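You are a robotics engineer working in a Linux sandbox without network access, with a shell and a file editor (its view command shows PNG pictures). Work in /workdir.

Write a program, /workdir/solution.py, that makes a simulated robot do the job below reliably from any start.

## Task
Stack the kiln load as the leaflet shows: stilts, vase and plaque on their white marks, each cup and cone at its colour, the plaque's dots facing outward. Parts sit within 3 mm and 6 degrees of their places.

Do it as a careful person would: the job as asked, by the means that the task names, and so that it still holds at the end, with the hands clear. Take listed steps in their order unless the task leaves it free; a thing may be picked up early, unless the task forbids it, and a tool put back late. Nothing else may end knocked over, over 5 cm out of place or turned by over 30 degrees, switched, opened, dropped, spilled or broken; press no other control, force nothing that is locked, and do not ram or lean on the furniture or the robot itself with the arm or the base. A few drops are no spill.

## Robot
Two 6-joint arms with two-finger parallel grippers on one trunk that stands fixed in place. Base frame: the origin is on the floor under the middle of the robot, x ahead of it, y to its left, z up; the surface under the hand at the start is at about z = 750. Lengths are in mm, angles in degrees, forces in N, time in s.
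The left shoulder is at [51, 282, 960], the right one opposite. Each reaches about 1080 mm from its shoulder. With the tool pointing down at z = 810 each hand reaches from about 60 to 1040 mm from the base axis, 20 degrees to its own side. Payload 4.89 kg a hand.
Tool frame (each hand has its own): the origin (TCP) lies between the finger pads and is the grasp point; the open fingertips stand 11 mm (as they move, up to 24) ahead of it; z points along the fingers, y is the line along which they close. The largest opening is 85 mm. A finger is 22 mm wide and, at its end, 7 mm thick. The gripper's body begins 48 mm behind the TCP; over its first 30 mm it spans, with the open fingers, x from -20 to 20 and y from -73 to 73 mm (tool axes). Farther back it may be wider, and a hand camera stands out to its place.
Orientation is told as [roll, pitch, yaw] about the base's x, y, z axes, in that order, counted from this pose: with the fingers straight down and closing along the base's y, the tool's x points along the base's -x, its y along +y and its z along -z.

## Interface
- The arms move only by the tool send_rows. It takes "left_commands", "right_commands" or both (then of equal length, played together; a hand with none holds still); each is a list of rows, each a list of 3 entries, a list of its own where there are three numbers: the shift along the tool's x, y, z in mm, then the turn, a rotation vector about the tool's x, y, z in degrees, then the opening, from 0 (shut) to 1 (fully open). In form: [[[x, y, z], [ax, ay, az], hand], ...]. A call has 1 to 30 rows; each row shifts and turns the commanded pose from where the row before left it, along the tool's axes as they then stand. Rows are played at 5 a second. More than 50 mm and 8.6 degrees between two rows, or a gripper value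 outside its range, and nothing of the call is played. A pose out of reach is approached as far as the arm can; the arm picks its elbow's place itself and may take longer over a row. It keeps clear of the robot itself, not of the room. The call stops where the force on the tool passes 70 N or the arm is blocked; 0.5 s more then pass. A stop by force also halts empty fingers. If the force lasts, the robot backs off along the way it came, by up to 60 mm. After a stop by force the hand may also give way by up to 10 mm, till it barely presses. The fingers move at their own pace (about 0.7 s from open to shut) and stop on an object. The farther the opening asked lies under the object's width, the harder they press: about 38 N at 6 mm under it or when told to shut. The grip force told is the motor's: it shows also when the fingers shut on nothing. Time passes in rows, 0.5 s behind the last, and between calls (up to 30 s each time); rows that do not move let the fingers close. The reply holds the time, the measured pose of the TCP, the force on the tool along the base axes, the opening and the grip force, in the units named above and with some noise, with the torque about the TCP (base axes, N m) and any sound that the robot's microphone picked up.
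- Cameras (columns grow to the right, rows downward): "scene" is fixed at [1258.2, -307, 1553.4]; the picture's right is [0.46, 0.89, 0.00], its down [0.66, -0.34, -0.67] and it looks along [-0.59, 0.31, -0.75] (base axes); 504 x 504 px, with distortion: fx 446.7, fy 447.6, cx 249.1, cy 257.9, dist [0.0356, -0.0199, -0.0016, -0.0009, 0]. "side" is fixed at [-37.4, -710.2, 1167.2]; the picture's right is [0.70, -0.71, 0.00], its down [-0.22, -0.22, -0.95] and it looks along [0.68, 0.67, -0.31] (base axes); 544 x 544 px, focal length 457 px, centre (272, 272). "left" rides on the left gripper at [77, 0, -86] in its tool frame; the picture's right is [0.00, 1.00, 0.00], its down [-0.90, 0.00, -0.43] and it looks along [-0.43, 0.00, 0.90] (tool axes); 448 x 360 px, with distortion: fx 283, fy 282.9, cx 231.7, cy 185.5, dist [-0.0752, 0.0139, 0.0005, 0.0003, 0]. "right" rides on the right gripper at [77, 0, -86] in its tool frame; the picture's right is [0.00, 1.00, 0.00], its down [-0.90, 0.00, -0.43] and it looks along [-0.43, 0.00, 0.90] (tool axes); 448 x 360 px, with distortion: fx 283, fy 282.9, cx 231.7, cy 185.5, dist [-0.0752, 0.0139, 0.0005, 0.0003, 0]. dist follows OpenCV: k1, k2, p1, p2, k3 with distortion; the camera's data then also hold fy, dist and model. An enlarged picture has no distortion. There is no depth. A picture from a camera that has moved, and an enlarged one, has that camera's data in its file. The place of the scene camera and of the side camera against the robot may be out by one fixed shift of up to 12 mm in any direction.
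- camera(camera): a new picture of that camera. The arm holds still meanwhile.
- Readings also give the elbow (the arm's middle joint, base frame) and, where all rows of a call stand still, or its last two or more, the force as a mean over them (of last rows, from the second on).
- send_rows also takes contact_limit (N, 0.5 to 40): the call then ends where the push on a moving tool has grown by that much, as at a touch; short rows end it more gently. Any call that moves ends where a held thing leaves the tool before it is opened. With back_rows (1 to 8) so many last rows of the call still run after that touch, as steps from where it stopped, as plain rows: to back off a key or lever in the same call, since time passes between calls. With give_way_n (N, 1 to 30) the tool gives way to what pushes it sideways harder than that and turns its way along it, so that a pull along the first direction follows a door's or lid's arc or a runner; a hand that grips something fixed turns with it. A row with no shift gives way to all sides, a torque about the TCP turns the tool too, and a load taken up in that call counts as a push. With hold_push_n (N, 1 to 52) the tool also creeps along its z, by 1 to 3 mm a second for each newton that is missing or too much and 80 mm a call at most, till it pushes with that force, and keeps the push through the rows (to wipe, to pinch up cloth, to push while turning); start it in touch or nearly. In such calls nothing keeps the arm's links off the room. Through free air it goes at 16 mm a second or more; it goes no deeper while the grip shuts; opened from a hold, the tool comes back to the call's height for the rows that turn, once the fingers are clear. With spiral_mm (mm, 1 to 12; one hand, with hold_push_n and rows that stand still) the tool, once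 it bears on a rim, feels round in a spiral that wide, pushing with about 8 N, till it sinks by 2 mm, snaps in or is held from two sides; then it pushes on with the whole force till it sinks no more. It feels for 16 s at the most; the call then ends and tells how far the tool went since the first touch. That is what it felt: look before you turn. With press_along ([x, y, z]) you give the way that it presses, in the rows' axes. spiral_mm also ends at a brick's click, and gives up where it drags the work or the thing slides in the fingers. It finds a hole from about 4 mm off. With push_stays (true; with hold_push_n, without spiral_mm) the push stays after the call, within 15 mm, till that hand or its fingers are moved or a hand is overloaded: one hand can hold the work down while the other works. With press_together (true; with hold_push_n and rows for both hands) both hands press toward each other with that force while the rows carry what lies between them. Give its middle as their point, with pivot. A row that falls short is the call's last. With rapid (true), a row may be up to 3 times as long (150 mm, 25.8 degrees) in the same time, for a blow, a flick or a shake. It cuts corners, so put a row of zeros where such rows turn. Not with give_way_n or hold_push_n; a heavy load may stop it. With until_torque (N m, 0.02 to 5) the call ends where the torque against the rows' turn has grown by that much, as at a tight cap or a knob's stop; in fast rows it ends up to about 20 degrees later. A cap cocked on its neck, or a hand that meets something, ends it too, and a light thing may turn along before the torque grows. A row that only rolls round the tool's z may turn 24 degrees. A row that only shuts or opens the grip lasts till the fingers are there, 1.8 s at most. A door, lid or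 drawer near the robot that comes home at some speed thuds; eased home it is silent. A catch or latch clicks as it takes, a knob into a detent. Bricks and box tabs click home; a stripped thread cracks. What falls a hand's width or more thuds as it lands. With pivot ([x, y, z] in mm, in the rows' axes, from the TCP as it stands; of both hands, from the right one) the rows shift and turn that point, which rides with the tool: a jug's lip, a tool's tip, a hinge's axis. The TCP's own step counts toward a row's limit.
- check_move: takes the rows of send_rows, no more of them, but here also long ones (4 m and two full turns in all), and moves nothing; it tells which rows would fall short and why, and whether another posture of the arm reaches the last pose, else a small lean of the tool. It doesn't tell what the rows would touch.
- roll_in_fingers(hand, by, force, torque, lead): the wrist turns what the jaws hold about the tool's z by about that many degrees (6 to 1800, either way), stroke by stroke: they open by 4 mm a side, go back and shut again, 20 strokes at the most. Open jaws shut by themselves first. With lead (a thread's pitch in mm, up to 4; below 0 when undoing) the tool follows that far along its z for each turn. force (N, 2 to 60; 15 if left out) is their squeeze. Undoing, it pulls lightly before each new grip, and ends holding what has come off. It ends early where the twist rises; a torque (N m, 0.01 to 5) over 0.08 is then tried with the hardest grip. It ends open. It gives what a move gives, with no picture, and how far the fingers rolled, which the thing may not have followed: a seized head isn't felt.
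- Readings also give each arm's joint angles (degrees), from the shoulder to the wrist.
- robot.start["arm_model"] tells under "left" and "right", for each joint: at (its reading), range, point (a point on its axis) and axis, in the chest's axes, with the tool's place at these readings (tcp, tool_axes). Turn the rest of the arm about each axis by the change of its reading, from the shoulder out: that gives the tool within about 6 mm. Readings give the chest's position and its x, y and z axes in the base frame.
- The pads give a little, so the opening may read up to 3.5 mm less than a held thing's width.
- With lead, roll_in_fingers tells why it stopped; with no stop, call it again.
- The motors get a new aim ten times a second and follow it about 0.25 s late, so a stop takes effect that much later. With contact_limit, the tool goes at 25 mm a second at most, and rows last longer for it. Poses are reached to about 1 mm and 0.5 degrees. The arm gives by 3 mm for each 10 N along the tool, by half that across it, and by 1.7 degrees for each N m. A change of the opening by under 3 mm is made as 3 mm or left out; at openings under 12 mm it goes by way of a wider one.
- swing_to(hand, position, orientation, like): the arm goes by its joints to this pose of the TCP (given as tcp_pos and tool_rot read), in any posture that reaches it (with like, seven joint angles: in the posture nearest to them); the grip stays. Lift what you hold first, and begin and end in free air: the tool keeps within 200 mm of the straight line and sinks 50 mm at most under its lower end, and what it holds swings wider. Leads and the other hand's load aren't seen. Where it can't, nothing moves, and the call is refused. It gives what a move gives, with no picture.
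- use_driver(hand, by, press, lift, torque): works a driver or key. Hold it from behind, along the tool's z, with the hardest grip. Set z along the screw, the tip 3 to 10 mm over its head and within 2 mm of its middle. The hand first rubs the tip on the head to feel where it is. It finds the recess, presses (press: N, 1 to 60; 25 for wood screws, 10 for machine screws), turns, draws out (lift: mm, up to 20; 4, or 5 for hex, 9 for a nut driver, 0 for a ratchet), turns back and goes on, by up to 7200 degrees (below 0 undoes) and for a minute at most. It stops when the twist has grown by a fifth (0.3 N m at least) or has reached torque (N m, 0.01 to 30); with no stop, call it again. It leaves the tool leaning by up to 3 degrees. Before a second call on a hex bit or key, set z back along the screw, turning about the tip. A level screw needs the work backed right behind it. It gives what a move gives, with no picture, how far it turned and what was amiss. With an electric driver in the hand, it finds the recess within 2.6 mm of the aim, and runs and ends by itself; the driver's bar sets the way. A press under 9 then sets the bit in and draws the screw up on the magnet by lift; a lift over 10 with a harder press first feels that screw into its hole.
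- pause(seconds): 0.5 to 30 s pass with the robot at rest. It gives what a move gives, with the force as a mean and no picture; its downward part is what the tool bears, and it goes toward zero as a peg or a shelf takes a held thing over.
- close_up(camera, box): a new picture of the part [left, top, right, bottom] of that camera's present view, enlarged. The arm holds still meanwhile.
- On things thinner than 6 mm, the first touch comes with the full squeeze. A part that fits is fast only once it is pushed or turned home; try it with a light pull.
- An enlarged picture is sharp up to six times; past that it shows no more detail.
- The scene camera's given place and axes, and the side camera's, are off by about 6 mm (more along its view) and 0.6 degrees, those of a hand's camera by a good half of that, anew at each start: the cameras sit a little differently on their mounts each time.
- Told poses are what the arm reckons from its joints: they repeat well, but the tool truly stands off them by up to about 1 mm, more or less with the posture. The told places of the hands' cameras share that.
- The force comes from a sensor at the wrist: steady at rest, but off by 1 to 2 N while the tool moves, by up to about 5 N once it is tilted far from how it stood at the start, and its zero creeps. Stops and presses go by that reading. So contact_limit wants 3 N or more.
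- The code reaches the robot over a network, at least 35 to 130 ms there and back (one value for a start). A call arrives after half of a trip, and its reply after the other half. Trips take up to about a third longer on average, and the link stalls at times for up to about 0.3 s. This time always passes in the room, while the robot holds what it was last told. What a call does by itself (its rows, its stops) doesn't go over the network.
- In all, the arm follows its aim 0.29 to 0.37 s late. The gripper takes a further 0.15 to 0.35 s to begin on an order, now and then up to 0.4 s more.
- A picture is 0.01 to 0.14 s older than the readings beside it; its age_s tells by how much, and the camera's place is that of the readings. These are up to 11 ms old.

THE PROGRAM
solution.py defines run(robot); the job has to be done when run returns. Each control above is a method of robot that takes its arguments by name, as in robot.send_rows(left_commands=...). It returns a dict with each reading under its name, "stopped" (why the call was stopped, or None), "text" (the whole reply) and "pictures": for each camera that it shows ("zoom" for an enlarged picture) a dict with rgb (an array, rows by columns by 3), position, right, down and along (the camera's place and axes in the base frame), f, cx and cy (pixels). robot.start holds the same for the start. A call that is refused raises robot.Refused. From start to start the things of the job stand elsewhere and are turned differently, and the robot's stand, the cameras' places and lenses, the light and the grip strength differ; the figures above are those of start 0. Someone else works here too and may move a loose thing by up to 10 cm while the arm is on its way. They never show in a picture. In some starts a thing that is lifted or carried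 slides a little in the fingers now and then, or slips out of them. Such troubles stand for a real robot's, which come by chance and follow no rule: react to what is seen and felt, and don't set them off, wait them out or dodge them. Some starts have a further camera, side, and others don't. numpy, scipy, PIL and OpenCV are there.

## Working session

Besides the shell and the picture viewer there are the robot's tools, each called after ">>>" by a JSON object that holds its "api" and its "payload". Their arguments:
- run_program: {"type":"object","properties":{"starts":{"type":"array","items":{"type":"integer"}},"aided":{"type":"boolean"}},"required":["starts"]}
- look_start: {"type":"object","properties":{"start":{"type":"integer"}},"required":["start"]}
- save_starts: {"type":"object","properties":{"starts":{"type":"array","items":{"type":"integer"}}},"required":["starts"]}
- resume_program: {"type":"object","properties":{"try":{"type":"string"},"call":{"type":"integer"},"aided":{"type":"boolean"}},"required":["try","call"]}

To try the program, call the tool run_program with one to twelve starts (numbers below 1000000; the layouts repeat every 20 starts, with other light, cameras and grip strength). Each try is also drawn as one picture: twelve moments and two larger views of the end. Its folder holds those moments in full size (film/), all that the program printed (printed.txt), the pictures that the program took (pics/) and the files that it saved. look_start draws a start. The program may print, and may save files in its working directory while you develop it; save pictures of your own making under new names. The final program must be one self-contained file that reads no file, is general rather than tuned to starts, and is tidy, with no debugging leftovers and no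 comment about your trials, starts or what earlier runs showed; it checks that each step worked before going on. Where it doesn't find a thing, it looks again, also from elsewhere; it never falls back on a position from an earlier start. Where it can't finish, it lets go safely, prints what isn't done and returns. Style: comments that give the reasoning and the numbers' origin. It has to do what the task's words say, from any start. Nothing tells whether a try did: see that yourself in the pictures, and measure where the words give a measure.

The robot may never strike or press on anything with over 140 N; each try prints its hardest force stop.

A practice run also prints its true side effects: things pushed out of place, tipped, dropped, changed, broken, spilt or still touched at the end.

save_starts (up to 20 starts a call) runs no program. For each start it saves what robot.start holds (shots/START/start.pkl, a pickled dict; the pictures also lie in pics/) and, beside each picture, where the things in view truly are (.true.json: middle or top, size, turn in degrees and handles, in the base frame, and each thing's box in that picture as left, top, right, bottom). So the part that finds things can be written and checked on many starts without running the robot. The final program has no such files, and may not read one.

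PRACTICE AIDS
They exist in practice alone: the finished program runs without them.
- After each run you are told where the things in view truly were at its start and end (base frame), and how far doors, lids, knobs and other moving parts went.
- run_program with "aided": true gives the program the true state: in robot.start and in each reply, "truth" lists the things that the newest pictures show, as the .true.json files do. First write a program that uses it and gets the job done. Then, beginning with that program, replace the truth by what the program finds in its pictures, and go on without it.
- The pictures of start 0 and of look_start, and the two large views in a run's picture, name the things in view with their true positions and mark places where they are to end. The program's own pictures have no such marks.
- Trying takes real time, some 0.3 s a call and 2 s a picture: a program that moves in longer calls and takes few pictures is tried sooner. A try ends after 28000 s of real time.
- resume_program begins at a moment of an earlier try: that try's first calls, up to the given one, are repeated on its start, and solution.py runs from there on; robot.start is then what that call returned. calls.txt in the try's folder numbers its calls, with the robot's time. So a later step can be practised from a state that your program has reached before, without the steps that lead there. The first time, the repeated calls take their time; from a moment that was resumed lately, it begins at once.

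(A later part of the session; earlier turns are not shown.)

>>> {"api": "run_program", "payload": {"starts": [310,356,384,387,364,343,361,350,347,372,391,394], "aided": true}}

```text
start 310: the program ran to its end; ended at 1005 s after 498 calls; force stops 0; side effects: none; picture: runs/040_start310/film.png
truly, at the start (base frame, mm): tall kiln prop middle [552.0, 203.0, 801.0], turned -147.0 degrees; tall kiln prop middle [805.0, 152.0, 801.0], turned 129.0 degrees; tall kiln prop middle [640.0, 452.0, 801.0], turned 57.0 degrees; short kiln prop middle [555.0, -318.0, 793.0], turned 5.0 degrees; short kiln prop middle [477.0, 11.0, 793.0], turned -84.0 degrees; short kiln prop middle [498.0, -157.0, 793.0], turned 144.0 degrees; kiln stilt middle [669.0, 274.0, 759.0], turned 87.0 degrees; unfired pink cup middle [409.0, 388.0, 773.0], turned -22.0 degrees; kiln stilt middle [577.0, 354.0, 759.0], turned 98.0 degrees; unfired blue cup middle [760.0, 557.0, 773.0], turned 80.0 degrees; kiln shelf middle [832.0, 324.0, 776.0], turned -86.0 degrees; kiln cover middle [805.0, -135.0, 776.0], turned -90.0 degrees; unfired green vase middle [559.0, -227.0, 776.0], turned -63.0 degrees; cone plaque middle [557.0, 32.0, 758.0], turned 2.0 degrees; yellow witness cone middle [611.0, -298.0, 777.0], turned -166.0 degrees; pink witness cone middle [713.0, -170.0, 754.0], turned -141.0 degrees
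truly, at the end (base frame, mm): tall kiln prop middle [651.0, 180.0, 820.0], turned -162.0 degrees; tall kiln prop middle [752.0, 99.0, 820.0], turned 129.0 degrees; tall kiln prop middle [650.0, 20.0, 820.0], turned 57.0 degrees; short kiln prop middle [651.0, 21.0, 907.0], turned 51.0 degrees; short kiln prop middle [752.0, 99.0, 907.0], turned -70.0 degrees; short kiln prop middle [650.0, 180.0, 907.0], turned 128.0 degrees; kiln stilt middle [700.0, 143.0, 779.0], turned 30.0 degrees; unfired pink cup middle [700.0, 143.0, 811.0], turned -66.0 degrees; kiln stilt middle [700.0, 57.0, 779.0], turned 30.0 degrees; unfired blue cup middle [700.0, 57.0, 811.0], turned 20.0 degrees; kiln shelf middle [701.0, 100.0, 859.0], turned -90.0 degrees; kiln cover middle [701.0, 100.0, 938.0], turned -90.0 degrees; unfired green vase middle [733.0, 168.0, 890.0], turned -19.0 degrees; cone plaque middle [655.0, 100.0, 872.0], turned -90.0 degrees; yellow witness cone middle [655.0, 129.0, 897.0], turned -90.0 degrees; pink witness cone middle [652.0, 97.0, 897.0], turned 151.0 degrees
placed 17

start 356: the program ran to its end; ended at 795 s after 407 calls; force stops 0; side effects: none; picture: runs/040_start356/film.png
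truly, at the start (base frame, mm): tall kiln prop middle [667.0, 359.0, 801.0], turned 86.0 degrees; tall kiln prop middle [608.0, 160.0, 801.0], turned 13.0 degrees; tall kiln prop middle [828.0, 312.0, 801.0], turned -119.0 degrees; short kiln prop middle [550.0, -72.0, 793.0], turned 83.0 degrees; short kiln prop middle [941.0, -48.0, 793.0], turned -125.0 degrees; short kiln prop middle [627.0, -25.0, 793.0], turned -115.0 degrees; kiln stilt middle [824.0, 140.0, 759.0], turned 90.0 degrees; unfired pink cup middle [604.0, 430.0, 773.0], turned -136.0 degrees; kiln stilt middle [732.0, 165.0, 759.0], turned 120.0 degrees; unfired blue cup middle [724.0, 345.0, 773.0], turned 179.0 degrees; kiln shelf middle [936.0, 258.0, 776.0], turned -91.0 degrees; kiln cover middle [905.0, -235.0, 776.0], turned -90.0 degrees; unfired green vase middle [637.0, -413.0, 776.0], turned 93.0 degrees; cone plaque middle [683.0, -173.0, 758.0], turned -56.0 degrees; yellow witness cone middle [803.0, -336.0, 777.0], turned -111.0 degrees; pink witness cone middle [787.0, -194.0, 781.0], turned -94.0 degrees
truly, at the end (base frame, mm): tall kiln prop middle [750.0, -81.0, 820.0], turned 101.0 degrees; tall kiln prop middle [852.0, -1.0, 820.0], turned 16.0 degrees; tall kiln prop middle [751.0, 80.0, 820.0], turned -136.0 degrees; short kiln prop middle [750.0, -81.0, 907.0], turned 113.0 degrees; short kiln prop middle [852.0, 0.0, 907.0], turned -65.0 degrees; short kiln prop middle [750.0, 79.0, 907.0], turned -146.0 degrees; kiln stilt middle [800.0, 43.0, 779.0], turned 30.0 degrees; unfired pink cup middle [799.0, 43.0, 811.0], turned 165.0 degrees; kiln stilt middle [801.0, -43.0, 779.0], turned 150.0 degrees; unfired blue cup middle [800.0, -43.0, 811.0], turned 150.0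 degrees; kiln shelf middle [801.0, 0.0, 859.0], turned -90.0 degrees; kiln cover middle [800.0, -1.0, 938.0], turned -90.0 degrees; unfired green vase middle [832.0, 67.0, 890.0], turned 138.0 degrees; cone plaque middle [754.0, 0.0, 872.0], turned -89.0 degrees; yellow witness cone middle [754.0, 31.0, 897.0], turned -90.0 degrees; pink witness cone middle [751.0, -2.0, 897.0], turned 150.0 degrees
placed 17

start 384: the program ran to its end; ended at 1006 s after 526 calls; force stops 0; side effects: none; picture: runs/040_start384/film.png
truly, at the start (base frame, mm): tall kiln prop middle [756.0, -78.0, 801.0], turned 163.0 degrees; tall kiln prop middle [404.0, 146.0, 801.0], turned 180.0 degrees; tall kiln prop middle [455.0, 108.0, 801.0], turned 119.0 degrees; short kiln prop middle [557.0, -162.0, 793.0], turned 56.0 degrees; short kiln prop middle [534.0, 0.0, 793.0], turned 82.0 degrees; short kiln prop middle [402.0, 15.0, 793.0], turned 33.0 degrees; kiln stilt middle [620.0, 176.0, 759.0], turned 141.0 degrees; unfired pink cup middle [462.0, 336.0, 773.0], turned -52.0 degrees; kiln stilt middle [547.0, 217.0, 759.0], turned -179.0 degrees; unfired blue cup middle [640.0, 404.0, 773.0], turned 107.0 degrees; kiln shelf middle [780.0, 260.0, 776.0], turned -91.0 degrees; kiln cover middle [759.0, -277.0, 776.0], turned -93.0 degrees; unfired green vase middle [466.0, -396.0, 776.0], turned -138.0 degrees; cone plaque middle [640.0, -205.0, 758.0], turned -105.0 degrees; yellow witness cone middle [530.0, -450.0, 777.0], turned 69.0 degrees; pink witness cone middle [567.0, -313.0, 781.0], turned -89.0 degrees
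truly, at the end (base frame, mm): tall kiln prop middle [701.0, 0.0, 820.0], turned 148.0 degrees; tall kiln prop middle [600.0, -80.0, 820.0], turned 144.0 degrees; tall kiln prop middle [600.0, 80.0, 820.0], turned 119.0 degrees; short kiln prop middle [600.0, -80.0, 907.0], turned 86.0 degrees; short kiln prop middle [702.0, 0.0, 907.0], turned 68.0 degrees; short kiln prop middle [600.0, 80.0, 907.0], turned 54.0 degrees; kiln stilt middle [649.0, 43.0, 779.0], turned 150.0 degrees; unfired pink cup middle [650.0, 42.0, 811.0], turned -67.0 degrees; kiln stilt middle [650.0, -43.0, 779.0], turned 150.0 degrees; unfired blue cup middle [650.0, -43.0, 811.0], turned 76.0 degrees; kiln shelf middle [650.0, 0.0, 859.0], turned -90.0 degrees; kiln cover middle [650.0, 0.0, 938.0], turned -90.0 degrees; unfired green vase middle [682.0, 67.0, 890.0], turned -94.0 degrees; cone plaque middle [605.0, 0.0, 872.0], turned -90.0 degrees; yellow witness cone middle [601.0, 27.0, 897.0], turned 149.0 degrees; pink witness cone middle [601.0, -2.0, 897.0], turned 150.0 degrees
placed 17

start 387: the program ran to its end; ended at 827 s after 439 calls; force stops 0; side effects: none; picture: runs/040_start387/film.png
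truly, at the start (base frame, mm): tall kiln prop middle [855.0, 33.0, 801.0], turned -148.0 degrees; tall kiln prop middle [515.0, 91.0, 801.0], turned 53.0 degrees; tall kiln prop middle [513.0, 183.0, 801.0], turned -166.0 degrees; short kiln prop middle [530.0, -183.0, 793.0], turned -148.0 degrees; short kiln prop middle [569.0, 26.0, 793.0], turned 45.0 degrees; short kiln prop middle [503.0, -116.0, 793.0], turned 53.0 degrees; kiln stilt middle [686.0, 174.0, 759.0], turned 54.0 degrees; unfired pink cup middle [446.0, 419.0, 773.0], turned -34.0 degrees; kiln stilt middle [680.0, 256.0, 759.0], turned 157.0 degrees; unfired blue cup middle [601.0, 270.0, 773.0], turned 10.0 degrees; kiln shelf middle [805.0, 232.0, 776.0], turned -90.0 degrees; kiln cover middle [824.0, -235.0, 776.0], turned -90.0 degrees; unfired green vase middle [590.0, -290.0, 776.0], turned -154.0 degrees; cone plaque middle [688.0, -176.0, 758.0], turned -91.0 degrees; yellow witness cone middle [660.0, -447.0, 777.0], turned -8.0 degrees; pink witness cone middle [640.0, -208.0, 777.0], turned 32.0 degrees
truly, at the end (base frame, mm): tall kiln prop middle [752.0, -1.0, 820.0], turned -133.0 degrees; tall kiln prop middle [650.0, 80.0, 820.0], turned 53.0 degrees; tall kiln prop middle [650.0, -80.0, 820.0], turned -136.0 degrees; short kiln prop middle [650.0, -80.0, 907.0], turned -118.0 degrees; short kiln prop middle [752.0, 0.0, 907.0], turned 45.0 degrees; short kiln prop middle [650.0, 80.0, 907.0], turned 38.0 degrees; kiln stilt middle [700.0, 44.0, 779.0], turned 30.0 degrees; unfired pink cup middle [700.0, 43.0, 811.0], turned -65.0 degrees; kiln stilt middle [700.0, -43.0, 779.0], turned 150.0 degrees; unfired blue cup middle [700.0, -43.0, 811.0], turned -20.0 degrees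; kiln shelf middle [700.0, 0.0, 859.0], turned -90.0 degrees; kiln cover middle [700.0, 0.0, 938.0], turned -90.0 degrees; unfired green vase middle [732.0, 69.0, 890.0], turned -79.0 degrees; cone plaque middle [654.0, -1.0, 872.0], turned -89.0 degrees; yellow witness cone middle [650.0, 31.0, 897.0], turned 31.0 degrees; pink witness cone middle [654.0, -2.0, 897.0], turned -90.0 degrees
placed 17

start 364: the program ran to its end; ended at 744 s after 420 calls; force stops 0; side effects: none; picture: runs/040_start364/film.png
truly, at the start (base frame, mm): tall kiln prop middle [756.0, -78.0, 801.0], turned 163.0 degrees; tall kiln prop middle [404.0, 146.0, 801.0], turned 180.0 degrees; tall kiln prop middle [455.0, 108.0, 801.0], turned 119.0 degrees; short kiln prop middle [557.0, -162.0, 793.0], turned 56.0 degrees; short kiln prop middle [534.0, 0.0, 793.0], turned 82.0 degrees; short kiln prop middle [402.0, 15.0, 793.0], turned 33.0 degrees; kiln stilt middle [620.0, 176.0, 759.0], turned 141.0 degrees; unfired pink cup middle [462.0, 336.0, 773.0], turned -52.0 degrees; kiln stilt middle [547.0, 217.0, 759.0], turned -179.0 degrees; unfired blue cup middle [640.0, 404.0, 773.0], turned 107.0 degrees; kiln shelf middle [780.0, 261.0, 776.0], turned -91.0 degrees; kiln cover middle [759.0, -277.0, 776.0], turned -93.0 degrees; unfired green vase middle [466.0, -396.0, 776.0], turned -138.0 degrees; cone plaque middle [640.0, -205.0, 758.0], turned -105.0 degrees; yellow witness cone middle [531.0, -450.0, 777.0], turned 69.0 degrees; pink witness cone middle [567.0, -312.0, 781.0], turned -89.0 degrees
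truly, at the end (base frame, mm): tall kiln prop middle [702.0, 0.0, 820.0], turned 148.0 degrees; tall kiln prop middle [600.0, -80.0, 820.0], turned 149.0 degrees; tall kiln prop middle [601.0, 80.0, 820.0], turned 119.0 degrees; short kiln prop middle [600.0, -80.0, 907.0], turned 86.0 degrees; short kiln prop middle [702.0, 0.0, 907.0], turned 68.0 degrees; short kiln prop middle [601.0, 80.0, 907.0], turned 18.0 degrees; kiln stilt middle [650.0, 43.0, 779.0], turned 150.0 degrees; unfired pink cup middle [650.0, 42.0, 811.0], turned -67.0 degrees; kiln stilt middle [650.0, -43.0, 779.0], turned 150.0 degrees; unfired blue cup middle [651.0, -43.0, 811.0], turned 92.0 degrees; kiln shelf middle [651.0, -1.0, 859.0], turned -90.0 degrees; kiln cover middle [651.0, 0.0, 938.0], turned -90.0 degrees; unfired green vase middle [683.0, 67.0, 890.0], turned -94.0 degrees; cone plaque middle [605.0, 0.0, 872.0], turned -90.0 degrees; yellow witness cone middle [601.0, 28.0, 897.0], turned 148.0 degrees; pink witness cone middle [606.0, 0.0, 897.0], turned -90.0 degrees
placed 17

start 343: the program ran to its end; ended at 849 s after 438 calls; force stops 0; side effects: none; picture: runs/040_start343/film.png
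truly, at the start (base frame, mm): tall kiln prop middle [593.0, -125.0, 801.0], turned -42.0 degrees; tall kiln prop middle [907.0, 90.0, 801.0], turned 47.0 degrees; tall kiln prop middle [674.0, 159.0, 801.0], turned -119.0 degrees; short kiln prop middle [653.0, -2.0, 793.0], turned -146.0 degrees; short kiln prop middle [972.0, -409.0, 793.0], turned -64.0 degrees; short kiln prop middle [792.0, -449.0, 793.0], turned 134.0 degrees; kiln stilt middle [754.0, 163.0, 759.0], turned 92.0 degrees; unfired pink cup middle [536.0, 262.0, 773.0], turned -18.0 degrees; kiln stilt middle [772.0, 236.0, 759.0], turned 10.0 degrees; unfired blue cup middle [704.0, 309.0, 773.0], turned -168.0 degrees; kiln shelf middle [914.0, 255.0, 776.0], turned -76.0 degrees; kiln cover middle [918.0, -236.0, 776.0], turned -86.0 degrees; unfired green vase middle [527.0, -274.0, 776.0], turned 9.0 degrees; cone plaque middle [765.0, -191.0, 758.0], turned 75.0 degrees; yellow witness cone middle [655.0, -413.0, 777.0], turned -130.0 degrees; pink witness cone middle [694.0, -139.0, 777.0], turned -9.0 degrees
truly, at the end (base frame, mm): tall kiln prop middle [751.0, -80.0, 820.0], turned -42.0 degrees; tall kiln prop middle [853.0, 0.0, 820.0], turned 46.0 degrees; tall kiln prop middle [750.0, 80.0, 820.0], turned -117.0 degrees; short kiln prop middle [852.0, 0.0, 907.0], turned -161.0 degrees; short kiln prop middle [750.0, -80.0, 907.0], turned -19.0 degrees; short kiln prop middle [750.0, 80.0, 907.0], turned -151.0 degrees; kiln stilt middle [800.0, 43.0, 779.0], turned 30.0 degrees; unfired pink cup middle [800.0, 43.0, 811.0], turned -33.0 degrees; kiln stilt middle [800.0, -44.0, 779.0], turned 30.0 degrees; unfired blue cup middle [800.0, -43.0, 811.0], turned 125.0 degrees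; kiln shelf middle [800.0, 0.0, 859.0], turned -90.0 degrees; kiln cover middle [800.0, 0.0, 938.0], turned -90.0 degrees; unfired green vase middle [833.0, 68.0, 890.0], turned 35.0 degrees; cone plaque middle [754.0, -1.0, 872.0], turned -88.0 degrees; yellow witness cone middle [754.0, 29.0, 897.0], turned -89.0 degrees; pink witness cone middle [751.0, 1.0, 897.0], turned 32.0 degrees
placed 17

start 361: the program ran to its end; ended at 852 s after 447 calls; force stops 0; side effects: none; picture: runs/040_start361/film.png
truly, at the start (base frame, mm): tall kiln prop middle [548.0, 297.0, 801.0], turned -35.0 degrees; tall kiln prop middle [524.0, 409.0, 801.0], turned -30.0 degrees; tall kiln prop middle [333.0, 435.0, 801.0], turned -167.0 degrees; short kiln prop middle [470.0, -332.0, 793.0], turned -2.0 degrees; short kiln prop middle [458.0, -97.0, 793.0], turned 42.0 degrees; short kiln prop middle [426.0, 63.0, 793.0], turned -54.0 degrees; kiln stilt middle [669.0, 258.0, 759.0], turned -140.0 degrees; unfired pink cup middle [437.0, 460.0, 773.0], turned 15.0 degrees; kiln stilt middle [491.0, 213.0, 759.0], turned 68.0 degrees; unfired blue cup middle [740.0, 540.0, 773.0], turned -11.0 degrees; kiln shelf middle [773.0, 329.0, 776.0], turned -88.0 degrees; kiln cover middle [740.0, -141.0, 776.0], turned -86.0 degrees; unfired green vase middle [650.0, -370.0, 776.0], turned 71.0 degrees; cone plaque middle [523.0, -73.0, 758.0], turned -71.0 degrees; yellow witness cone middle [726.0, -346.0, 777.0], turned 170.0 degrees; pink witness cone middle [600.0, -166.0, 781.0], turned -74.0 degrees
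truly, at the end (base frame, mm): tall kiln prop middle [702.0, 100.0, 820.0], turned -35.0 degrees; tall kiln prop middle [601.0, 180.0, 820.0], turned -60.0 degrees; tall kiln prop middle [601.0, 20.0, 820.0], turned 178.0 degrees; short kiln prop middle [600.0, 20.0, 907.0], turned 43.0 degrees; short kiln prop middle [601.0, 180.0, 907.0], turned 72.0 degrees; short kiln prop middle [702.0, 100.0, 907.0], turned -39.0 degrees; kiln stilt middle [650.0, 143.0, 779.0], turned -90.0 degrees; unfired pink cup middle [650.0, 143.0, 811.0], turned -12.0 degrees; kiln stilt middle [650.0, 57.0, 779.0], turned 30.0 degrees; unfired blue cup middle [650.0, 56.0, 811.0], turned -41.0 degrees; kiln shelf middle [650.0, 100.0, 859.0], turned -90.0 degrees; kiln cover middle [650.0, 101.0, 938.0], turned -90.0 degrees; unfired green vase middle [682.0, 168.0, 890.0], turned 115.0 degrees; cone plaque middle [605.0, 100.0, 872.0], turned -90.0 degrees; yellow witness cone middle [606.0, 130.0, 897.0], turned -89.0 degrees; pink witness cone middle [605.0, 101.0, 897.0], turned -90.0 degrees
placed 17

start 350: the program ran to its end; ended at 943 s after 446 calls; force stops 0; side effects: none; picture: runs/040_start350/film.png
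truly, at the start (base frame, mm): tall kiln prop middle [552.0, 203.0, 801.0], turned -147.0 degrees; tall kiln prop middle [805.0, 152.0, 801.0], turned 129.0 degrees; tall kiln prop middle [640.0, 452.0, 801.0], turned 57.0 degrees; short kiln prop middle [555.0, -318.0, 793.0], turned 5.0 degrees; short kiln prop middle [477.0, 11.0, 793.0], turned -84.0 degrees; short kiln prop middle [498.0, -157.0, 793.0], turned 144.0 degrees; kiln stilt middle [669.0, 274.0, 759.0], turned 87.0 degrees; unfired pink cup middle [409.0, 388.0, 773.0], turned -22.0 degrees; kiln stilt middle [577.0, 354.0, 759.0], turned 98.0 degrees; unfired blue cup middle [760.0, 557.0, 773.0], turned 80.0 degrees; kiln shelf middle [832.0, 324.0, 776.0], turned -86.0 degrees; kiln cover middle [805.0, -135.0, 776.0], turned -90.0 degrees; unfired green vase middle [559.0, -227.0, 776.0], turned -63.0 degrees; cone plaque middle [557.0, 32.0, 758.0], turned 2.0 degrees; yellow witness cone middle [611.0, -298.0, 777.0], turned -166.0 degrees; pink witness cone middle [713.0, -170.0, 754.0], turned -141.0 degrees
truly, at the end (base frame, mm): tall kiln prop middle [650.0, 180.0, 820.0], turned -161.0 degrees; tall kiln prop middle [752.0, 99.0, 820.0], turned 129.0 degrees; tall kiln prop middle [650.0, 19.0, 820.0], turned 56.0 degrees; short kiln prop middle [650.0, 20.0, 907.0], turned 50.0 degrees; short kiln prop middle [752.0, 100.0, 907.0], turned -70.0 degrees; short kiln prop middle [650.0, 180.0, 907.0], turned 128.0 degrees; kiln stilt middle [700.0, 143.0, 779.0], turned 30.0 degrees; unfired pink cup middle [700.0, 143.0, 811.0], turned -53.0 degrees; kiln stilt middle [700.0, 57.0, 779.0], turned 30.0 degrees; unfired blue cup middle [700.0, 57.0, 811.0], turned 5.0 degrees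; kiln shelf middle [701.0, 100.0, 859.0], turned -90.0 degrees; kiln cover middle [700.0, 100.0, 938.0], turned -90.0 degrees; unfired green vase middle [732.0, 167.0, 890.0], turned -18.0 degrees; cone plaque middle [655.0, 100.0, 872.0], turned -90.0 degrees; yellow witness cone middle [655.0, 129.0, 897.0], turned -90.0 degrees; pink witness cone middle [652.0, 102.0, 897.0], turned 30.0 degrees
placed 17

start 347: the program ran to its end; ended at 709 s after 401 calls; force stops 0; side effects: none; picture: runs/040_start347/film.png
truly, at the start (base frame, mm): tall kiln prop middle [855.0, 33.0, 801.0], turned -148.0 degrees; tall kiln prop middle [515.0, 91.0, 801.0], turned 53.0 degrees; tall kiln prop middle [513.0, 183.0, 801.0], turned -166.0 degrees; short kiln prop middle [530.0, -183.0, 793.0], turned -148.0 degrees; short kiln prop middle [569.0, 26.0, 793.0], turned 45.0 degrees; short kiln prop middle [503.0, -116.0, 793.0], turned 53.0 degrees; kiln stilt middle [686.0, 174.0, 759.0], turned 54.0 degrees; unfired pink cup middle [446.0, 419.0, 773.0], turned -34.0 degrees; kiln stilt middle [680.0, 256.0, 759.0], turned 157.0 degrees; unfired blue cup middle [601.0, 270.0, 773.0], turned 10.0 degrees; kiln shelf middle [805.0, 232.0, 776.0], turned -90.0 degrees; kiln cover middle [824.0, -235.0, 776.0], turned -90.0 degrees; unfired green vase middle [590.0, -290.0, 776.0], turned -154.0 degrees; cone plaque middle [688.0, -176.0, 758.0], turned -91.0 degrees; yellow witness cone middle [660.0, -447.0, 777.0], turned -8.0 degrees; pink witness cone middle [640.0, -208.0, 777.0], turned 32.0 degrees
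truly, at the end (base frame, mm): tall kiln prop middle [752.0, 1.0, 820.0], turned -133.0 degrees; tall kiln prop middle [651.0, 80.0, 820.0], turned 52.0 degrees; tall kiln prop middle [650.0, -80.0, 820.0], turned -137.0 degrees; short kiln prop middle [649.0, -80.0, 907.0], turned -119.0 degrees; short kiln prop middle [752.0, 0.0, 907.0], turned 45.0 degrees; short kiln prop middle [650.0, 80.0, 907.0], turned 38.0 degrees; kiln stilt middle [701.0, 43.0, 779.0], turned 30.0 degrees; unfired pink cup middle [700.0, 43.0, 811.0], turned -65.0 degrees; kiln stilt middle [700.0, -43.0, 779.0], turned 150.0 degrees; unfired blue cup middle [701.0, -43.0, 811.0], turned -20.0 degrees; kiln shelf middle [700.0, 0.0, 859.0], turned -90.0 degrees; kiln cover middle [700.0, 0.0, 938.0], turned -90.0 degrees; unfired green vase middle [732.0, 68.0, 890.0], turned -79.0 degrees; cone plaque middle [654.0, -1.0, 872.0], turned -89.0 degrees; yellow witness cone middle [651.0, 32.0, 897.0], turned 30.0 degrees; pink witness cone middle [654.0, 0.0, 897.0], turned -90.0 degrees
placed 17

start 372: the program ran to its end; ended at 1181 s after 582 calls; force stops 0; side effects: none; picture: runs/040_start372/film.png
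truly, at the start (base frame, mm): tall kiln prop middle [855.0, 368.0, 801.0], turned -174.0 degrees; tall kiln prop middle [573.0, -62.0, 801.0], turned 114.0 degrees; tall kiln prop middle [580.0, 67.0, 801.0], turned -26.0 degrees; short kiln prop middle [823.0, 1.0, 793.0], turned 80.0 degrees; short kiln prop middle [779.0, -472.0, 793.0], turned 99.0 degrees; short kiln prop middle [627.0, -168.0, 793.0], turned 118.0 degrees; kiln stilt middle [649.0, 177.0, 759.0], turned -9.0 degrees; unfired pink cup middle [422.0, 264.0, 773.0], turned 43.0 degrees; kiln stilt middle [573.0, 155.0, 759.0], turned -173.0 degrees; unfired blue cup middle [534.0, 319.0, 773.0], turned 111.0 degrees; kiln shelf middle [829.0, 226.0, 776.0], turned -96.0 degrees; kiln cover middle [829.0, -219.0, 776.0], turned -87.0 degrees; unfired green vase middle [607.0, -394.0, 776.0], turned -81.0 degrees; cone plaque middle [704.0, -177.0, 758.0], turned -66.0 degrees; yellow witness cone middle [729.0, -393.0, 777.0], turned -1.0 degrees; pink witness cone middle [733.0, -271.0, 754.0], turned -87.0 degrees
truly, at the end (base frame, mm): tall kiln prop middle [650.0, -80.0, 820.0], turned -159.0 degrees; tall kiln prop middle [650.0, 79.0, 820.0], turned 129.0 degrees; tall kiln prop middle [752.0, 1.0, 820.0], turned -11.0 degrees; short kiln prop middle [752.0, 0.0, 907.0], turned 65.0 degrees; short kiln prop middle [650.0, -81.0, 907.0], turned 159.0 degrees; short kiln prop middle [650.0, 80.0, 907.0], turned 133.0 degrees; kiln stilt middle [700.0, 43.0, 779.0], turned 30.0 degrees; unfired pink cup middle [701.0, 43.0, 811.0], turned 27.0 degrees; kiln stilt middle [699.0, -43.0, 779.0], turned 150.0 degrees; unfired blue cup middle [700.0, -43.0, 811.0], turned 81.0 degrees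; kiln shelf middle [700.0, 0.0, 859.0], turned -90.0 degrees; kiln cover middle [701.0, -1.0, 938.0], turned -90.0 degrees; unfired green vase middle [732.0, 68.0, 890.0], turned -35.0 degrees; cone plaque middle [654.0, 1.0, 872.0], turned -90.0 degrees; yellow witness cone middle [651.0, 33.0, 897.0], turned 28.0 degrees; pink witness cone middle [655.0, 1.0, 897.0], turned -90.0 degrees
placed 17

start 391: the program ran to its end; ended at 957 s after 495 calls; force stops 0; side effects: none; picture: runs/040_start391/film.png
truly, at the start (base frame, mm): tall kiln prop middle [633.0, 35.0, 801.0], turned 103.0 degrees; tall kiln prop middle [529.0, 71.0, 801.0], turned 123.0 degrees; tall kiln prop middle [892.0, 17.0, 801.0], turned -22.0 degrees; short kiln prop middle [589.0, 107.0, 793.0], turned 36.0 degrees; short kiln prop middle [573.0, -63.0, 793.0], turned -58.0 degrees; short kiln prop middle [652.0, -376.0, 793.0], turned 80.0 degrees; kiln stilt middle [754.0, 168.0, 759.0], turned 84.0 degrees; unfired pink cup middle [568.0, 365.0, 773.0], turned -108.0 degrees; kiln stilt middle [663.0, 221.0, 759.0], turned 117.0 degrees; unfired blue cup middle [763.0, 329.0, 773.0], turned 25.0 degrees; kiln shelf middle [883.0, 218.0, 776.0], turned -90.0 degrees; kiln cover middle [860.0, -263.0, 776.0], turned -103.0 degrees; unfired green vase middle [570.0, -278.0, 776.0], turned 161.0 degrees; cone plaque middle [596.0, -144.0, 758.0], turned -61.0 degrees; yellow witness cone middle [846.0, -434.0, 777.0], turned 22.0 degrees; pink witness cone middle [692.0, -195.0, 777.0], turned 82.0 degrees
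truly, at the end (base frame, mm): tall kiln prop middle [700.0, 80.0, 820.0], turned 103.0 degrees; tall kiln prop middle [700.0, -80.0, 820.0], turned 112.0 degrees; tall kiln prop middle [803.0, 0.0, 820.0], turned -7.0 degrees; short kiln prop middle [802.0, 0.0, 907.0], turned 21.0 degrees; short kiln prop middle [700.0, 79.0, 907.0], turned -28.0 degrees; short kiln prop middle [700.0, -81.0, 907.0], turned 125.0 degrees; kiln stilt middle [750.0, 43.0, 779.0], turned 30.0 degrees; unfired pink cup middle [750.0, 42.0, 811.0], turned -123.0 degrees; kiln stilt middle [750.0, -43.0, 779.0], turned 151.0 degrees; unfired blue cup middle [750.0, -43.0, 811.0], turned -4.0 degrees; kiln shelf middle [750.0, 0.0, 859.0], turned -90.0 degrees; kiln cover middle [750.0, -1.0, 938.0], turned -89.0 degrees; unfired green vase middle [782.0, 67.0, 890.0], turned -169.0 degrees; cone plaque middle [705.0, -1.0, 872.0], turned -89.0 degrees; yellow witness cone middle [701.0, 31.0, 897.0], turned 30.0 degrees; pink witness cone middle [702.0, -3.0, 897.0], turned 151.0 degrees
placed 17

start 394: the program ran to its end; ended at 724 s after 399 calls; force stops 0; side effects: none; picture: runs/040_start394/film.png
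truly, at the start (base frame, mm): tall kiln prop middle [907.0, 82.0, 801.0], turned -10.0 degrees; tall kiln prop middle [617.0, 48.0, 801.0], turned -42.0 degrees; tall kiln prop middle [627.0, 270.0, 801.0], turned -179.0 degrees; short kiln prop middle [589.0, -27.0, 793.0], turned -68.0 degrees; short kiln prop middle [688.0, -477.0, 793.0], turned -114.0 degrees; short kiln prop middle [904.0, -432.0, 793.0], turned -153.0 degrees; kiln stilt middle [753.0, 151.0, 759.0], turned 54.0 degrees; unfired pink cup middle [602.0, 427.0, 773.0], turned -119.0 degrees; kiln stilt middle [696.0, 251.0, 759.0], turned 36.0 degrees; unfired blue cup middle [828.0, 402.0, 773.0], turned 8.0 degrees; kiln shelf middle [926.0, 249.0, 776.0], turned -91.0 degrees; kiln cover middle [907.0, -241.0, 776.0], turned -91.0 degrees; unfired green vase middle [635.0, -412.0, 776.0], turned 26.0 degrees; cone plaque middle [673.0, -203.0, 758.0], turned 94.0 degrees; yellow witness cone middle [883.0, -387.0, 777.0], turned 124.0 degrees; pink witness cone middle [676.0, -285.0, 777.0], turned 134.0 degrees
truly, at the end (base frame, mm): tall kiln prop middle [852.0, 1.0, 820.0], turned 5.0 degrees; tall kiln prop middle [751.0, 81.0, 820.0], turned -42.0 degrees; tall kiln prop middle [751.0, -80.0, 820.0], turned -164.0 degrees; short kiln prop middle [852.0, 0.0, 907.0], turned -67.0 degrees; short kiln prop middle [750.0, -80.0, 907.0], turned -54.0 degrees; short kiln prop middle [750.0, 81.0, 907.0], turned -108.0 degrees; kiln stilt middle [800.0, 43.0, 779.0], turned -90.0 degrees; unfired pink cup middle [800.0, 43.0, 811.0], turned -164.0 degrees; kiln stilt middle [800.0, -43.0, 779.0], turned 30.0 degrees; unfired blue cup middle [800.0, -43.0, 811.0], turned -7.0 degrees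; kiln shelf middle [800.0, 0.0, 859.0], turned -90.0 degrees; kiln cover middle [800.0, 0.0, 938.0], turned -90.0 degrees; unfired green vase middle [832.0, 68.0, 890.0], turned 71.0 degrees; cone plaque middle [754.0, -1.0, 872.0], turned -89.0 degrees; yellow witness cone middle [751.0, 27.0, 897.0], turned 151.0 degrees; pink witness cone middle [755.0, -1.0, 897.0], turned -89.0 degrees
placed 17
```

```bash
cd /workdir && python3 tmp/sum.py 040 125 | grep -v "REPLY\|in hand q=0.[6-9]\|NOTE rival" | head -150
```

```text
== 040_start310 [498 1005] cpu 121.786965507 worst pink wit 1.5mm, pink wit 1deg OK
    | [58 122] NOTE studied pink cone q=0.89 like 0.92 middle [ 711.4 -170.1 757.4] lean 90
   pink cup | [107 215] measured pink cup q=0.06 moved [-1.9 -3.8 0. 0. 0. 0. ]
   pink cup | [107 215] TROUBLE Looking again, because the pink cup is not where it was.
   pink cup | [145 281] NOTE studied pink cup q=0.83 like 1.00 middle [459. 442.2 773.5] lean 0
   tall prop | [227 430] gripped q=0.51 opening 27.9 force [0.4 0.7 0.2] moved [-0.1 0.2 0. 0. 0. 0. ]
   pink cone | [338 675] NOTE sets aside green cone to [421.2 -82. 750. ] lean 0
   pink cone | [348 694] NOTE drags -15.000000000000005 to [ 717.6 -261.9 783.9] with right
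   pink cone | [362 736] NOTE studied pink cone q=0.91 like 1.00 middle [ 721.6 -268.9 757.1] lean 90
   pink cone | [369 752] NOTE sets aside pink cone to [421.2 102. 750. ] lean 0
== 040_start343 [438 849] cpu 78.49672230600001 worst tall 1.1mm, plaque 2deg OK
   blue cup | [116 227] measured blue cup q=0.06 moved [ 0.6 -5.2 0. 0. 0. 0. ]
   blue cup | [116 227] TROUBLE Looking again, because the blue cup is not where it was.
   blue cup | [154 296] NOTE studied blue cup q=0.96 like 0.98 middle [691.7 223.7 773.4] lean 0
   tall prop | [220 429] gripped q=0.51 opening 27.8 force [1.3 0.2 0. ] moved [0.4 0.1 0. 0. 0. 0. ]
== 040_start347 [401 709] cpu 64.469678508 worst tall 1.1mm, plaque 1deg OK
== 040_start350 [446 943] cpu 91.87726329799999 worst yellow 1.2mm, tall 0deg OK
    | [58 127] NOTE studied pink cone q=0.93 like 0.99 middle [ 711.7 -171.2 756.9] lean 90
   pink cone | [292 594] NOTE drags -105.00000000000001 to [710.1 -67.7 783.8] with left
   pink cone | [309 659] NOTE studied pink cone q=0.90 like 0.99 middle [689.3 -75.4 757.1] lean 90
   pink cone | [318 685] NOTE sets aside pink cone to [542. 98.8 750. ] lean 0
== 040_start356 [407 795] cpu 77.347538727 worst tall 1.1mm, plaque 1deg OK
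    | [57 122] NOTE studied tall prop q=0.77 like 0.68 middle [828.1 312. 800.5] lean 0
   vase | [229 465] measured vase q=0.39 moved [0.4 0.5 0. 0. 0. 0. ]
== 040_start361 [447 852] cpu 77.212542356 worst yellow 1.7mm, yellow 1deg OK
   pink cup | [99 187] measured pink cup q=0.07 moved [ 0.8 -5.9 0. 0. 0. 0. ]
   pink cup | [99 187] TROUBLE Looking again, because the pink cup is not where it was.
   pink cup | [137 254] NOTE studied pink cup q=0.88 like 0.98 middle [395.6 419.7 773.7] lean 0
   tall prop | [185 352] gripped q=0.53 opening 27.8 force [0. 0.1 0.5] moved [-0.3 0.3 0. 0. 0. 0. ]
   pink cone | [344 652] rests off 2.0 spin 0.2 [0.7 1.9]
   short prop | [429 816] inspected yellow cone q=0.87 off 0.5 spin 4.1 [ 0.5 -0.2]
== 040_start364 [420 744] cpu 69.390956338 worst pink wit 1.7mm, yellow 2deg OK
== 040_start372 [582 1181] cpu 123.515384839 worst cover 1.5mm, yellow 2deg OK
    | [58 126] NOTE studied pink cone q=0.90 like 0.65 middle [ 732.5 -273.6 757.1] lean 90
   tall prop | [153 316] gripped q=0.48 opening 27.6 force [ 0.7 -0.2 0.8] moved [-0.3 -0.2 0. 0. 0. 0. ]
   pink cone | [291 575] NOTE drags -105.0 to [ 744.4 -334.8 783.8] with right
   pink cone | [306 623] NOTE studied pink cone q=0.88 like 1.00 middle [ 741.5 -342. 757.4] lean 89
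   pink cone | [313 639] NOTE sets aside pink cone to [542. 1.2 750. ] lean 0
   pink cone | [314 642] TROUBLE Looking again, because the right arm was stopped: stopped in row 11 (right hand): the held thing left the t
   pink cone | [353 711] NOTE studied pink cone q=0.91 like 0.72 middle [ 739.5 -272. 757. ] lean 90
   pink cone | [353 711] NOTE drags -90.00000000000001 to [ 741. -323.1 783.8] with right
   pink cone | [368 759] NOTE studied pink cone q=0.89 like 0.99 middle [ 738.6 -330.9 757.5] lean 90
   pink cone | [375 778] TROUBLE Looking again, because the fingers closed to 2 mm at the pink cone.
   pink cone | [413 846] NOTE studied pink cone q=0.91 like 1.00 middle [ 739.8 -328.7 757.5] lean 90
   pink cone | [420 866] NOTE sets aside pink cone to [437.9 58.8 750. ] lean 0
   pink cone | [444 918] down touched True off [-0.8 -0.6 5.6 0.1 -0.1 -0.2] force [ 1. 1.3 -1.6]
   green cone | [480 988] inspected plaque q=0.83 off 1.8 spin 0.3 [-0.1 1.8]
== 040_start384 [526 1006] cpu 91.931566022 worst tall 1.1mm, yellow 1deg OK
   tall prop | [164 317] gripped q=0.46 opening 28.1 force [-0.2 -0.2 1.1] moved [0.5 0.7 0. 0. 0. 0. ]
   tall prop | [182 351] gripped q=0.48 opening 28.1 force [-0.3 -0.5 0.3] moved [0.2 0.2 0. 0. 0. 0. ]
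   tall prop | [183 353] TROUBLE Looking again, because the right arm was stopped: stopped in row 5 (right hand): the held thing left the to
   tall prop | [223 426] NOTE studied tall prop q=0.75 like 0.80 middle [405.6 145.7 800.9] lean 0
   plaque | [315 611] inspected plaque q=0.87 off 1.8 spin 0.5 [ 1.7 -0.3]
   short prop | [428 822] TROUBLE Looking again, because the left arm was stopped: stopped in row 5 (left hand): the held thing left the tool
   short prop | [467 889] NOTE studied short prop q=0.83 like 1.00 middle [404.6 20.2 793.3] lean 0
== 040_start387 [439 827] cpu 78.349259144 worst pink wit 2.0mm, plaque 1deg OK
   stilt | [72 138] measured stilt q=0.06 moved [ 3.3 3.1 0. 0. 0. 48.4]
   stilt | [72 138] TROUBLE Looking again, because the stilt is not where it was.
   stilt | [110 208] NOTE studied stilt q=0.71 like 0.88 middle [680.4 310.8 758.7] lean 0
   tall prop | [200 379] gripped q=0.46 opening 27.9 force [0.8 0.2 0.7] moved [ 0.1 -0.4 0. 0. 0. 0. ]
== 040_start391 [495 957] cpu 85.882287038 worst pink wit 1.5mm, stilt 1deg OK
   short prop | [334 646] TROUBLE Looking again, because the left arm was stopped: stopped in row 6 (left hand): the held thing left the tool
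   short prop | [372 712] NOTE studied short prop q=0.86 like 0.96 middle [571.5 -66.8 793.1] lean 0
   short prop | [380 737] TROUBLE Looking again, because the left arm was stopped: stopped in row 6 (left hand): the held thing left the tool
   short prop | [419 807] NOTE studied short prop q=0.85 like 1.00 middle [583.5 95.7 792.3] lean 0
== 040_start394 [399 724] cpu 67.41530783099999 worst tall 1.5mm, plaque 1deg OK
```

```bash
cd /workdir && ./final.sh && cp solution.py tmp/final_041.py && grep -n "truth\|debug\|open(\|pickle" solution.py | head; sed -n 1,40p solution.py
```

```text
2001 lines; long: []
never used: set()
"""Stack a kiln load as its leaflet shows.

The leaflet's order is: stilts, cups, tall props, shelf, vase and plaque, cones, short props,
cover. The hands' cameras first survey the table and are calibrated on the slab. Each part is
then measured just before it is taken, again in the fingers, set down by sight and by touch,
and measured where it rests. After each step of the leaflet the load is inspected. Whatever
has moved or fallen is searched for, set upright if need be, and placed again.
"""

import collections
import copy
import functools
import itertools

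import cv2
import numpy as np
from scipy.optimize import least_squares
from scipy.spatial import ConvexHull
from scipy.spatial.transform import Rotation

TABLE = 750.0  # height of the table top, from the robot's description


class Trouble(Exception):
    """A step did not work; the message says what was seen or felt."""


# A picture that shows nothing of use may also leave the arithmetic without an answer.
SETBACKS = Trouble, ValueError, IndexError, cv2.error


# ---------------------------------------------------------------------------------------
# Poses are 4 x 4 matrices; lengths are in mm and angles in degrees throughout.
# ---------------------------------------------------------------------------------------

def pose(rotation, position=(0, 0, 0)):
    out = np.eye(4)
    out[:3, :3], out[:3, 3] = rotation, position
    return out
```

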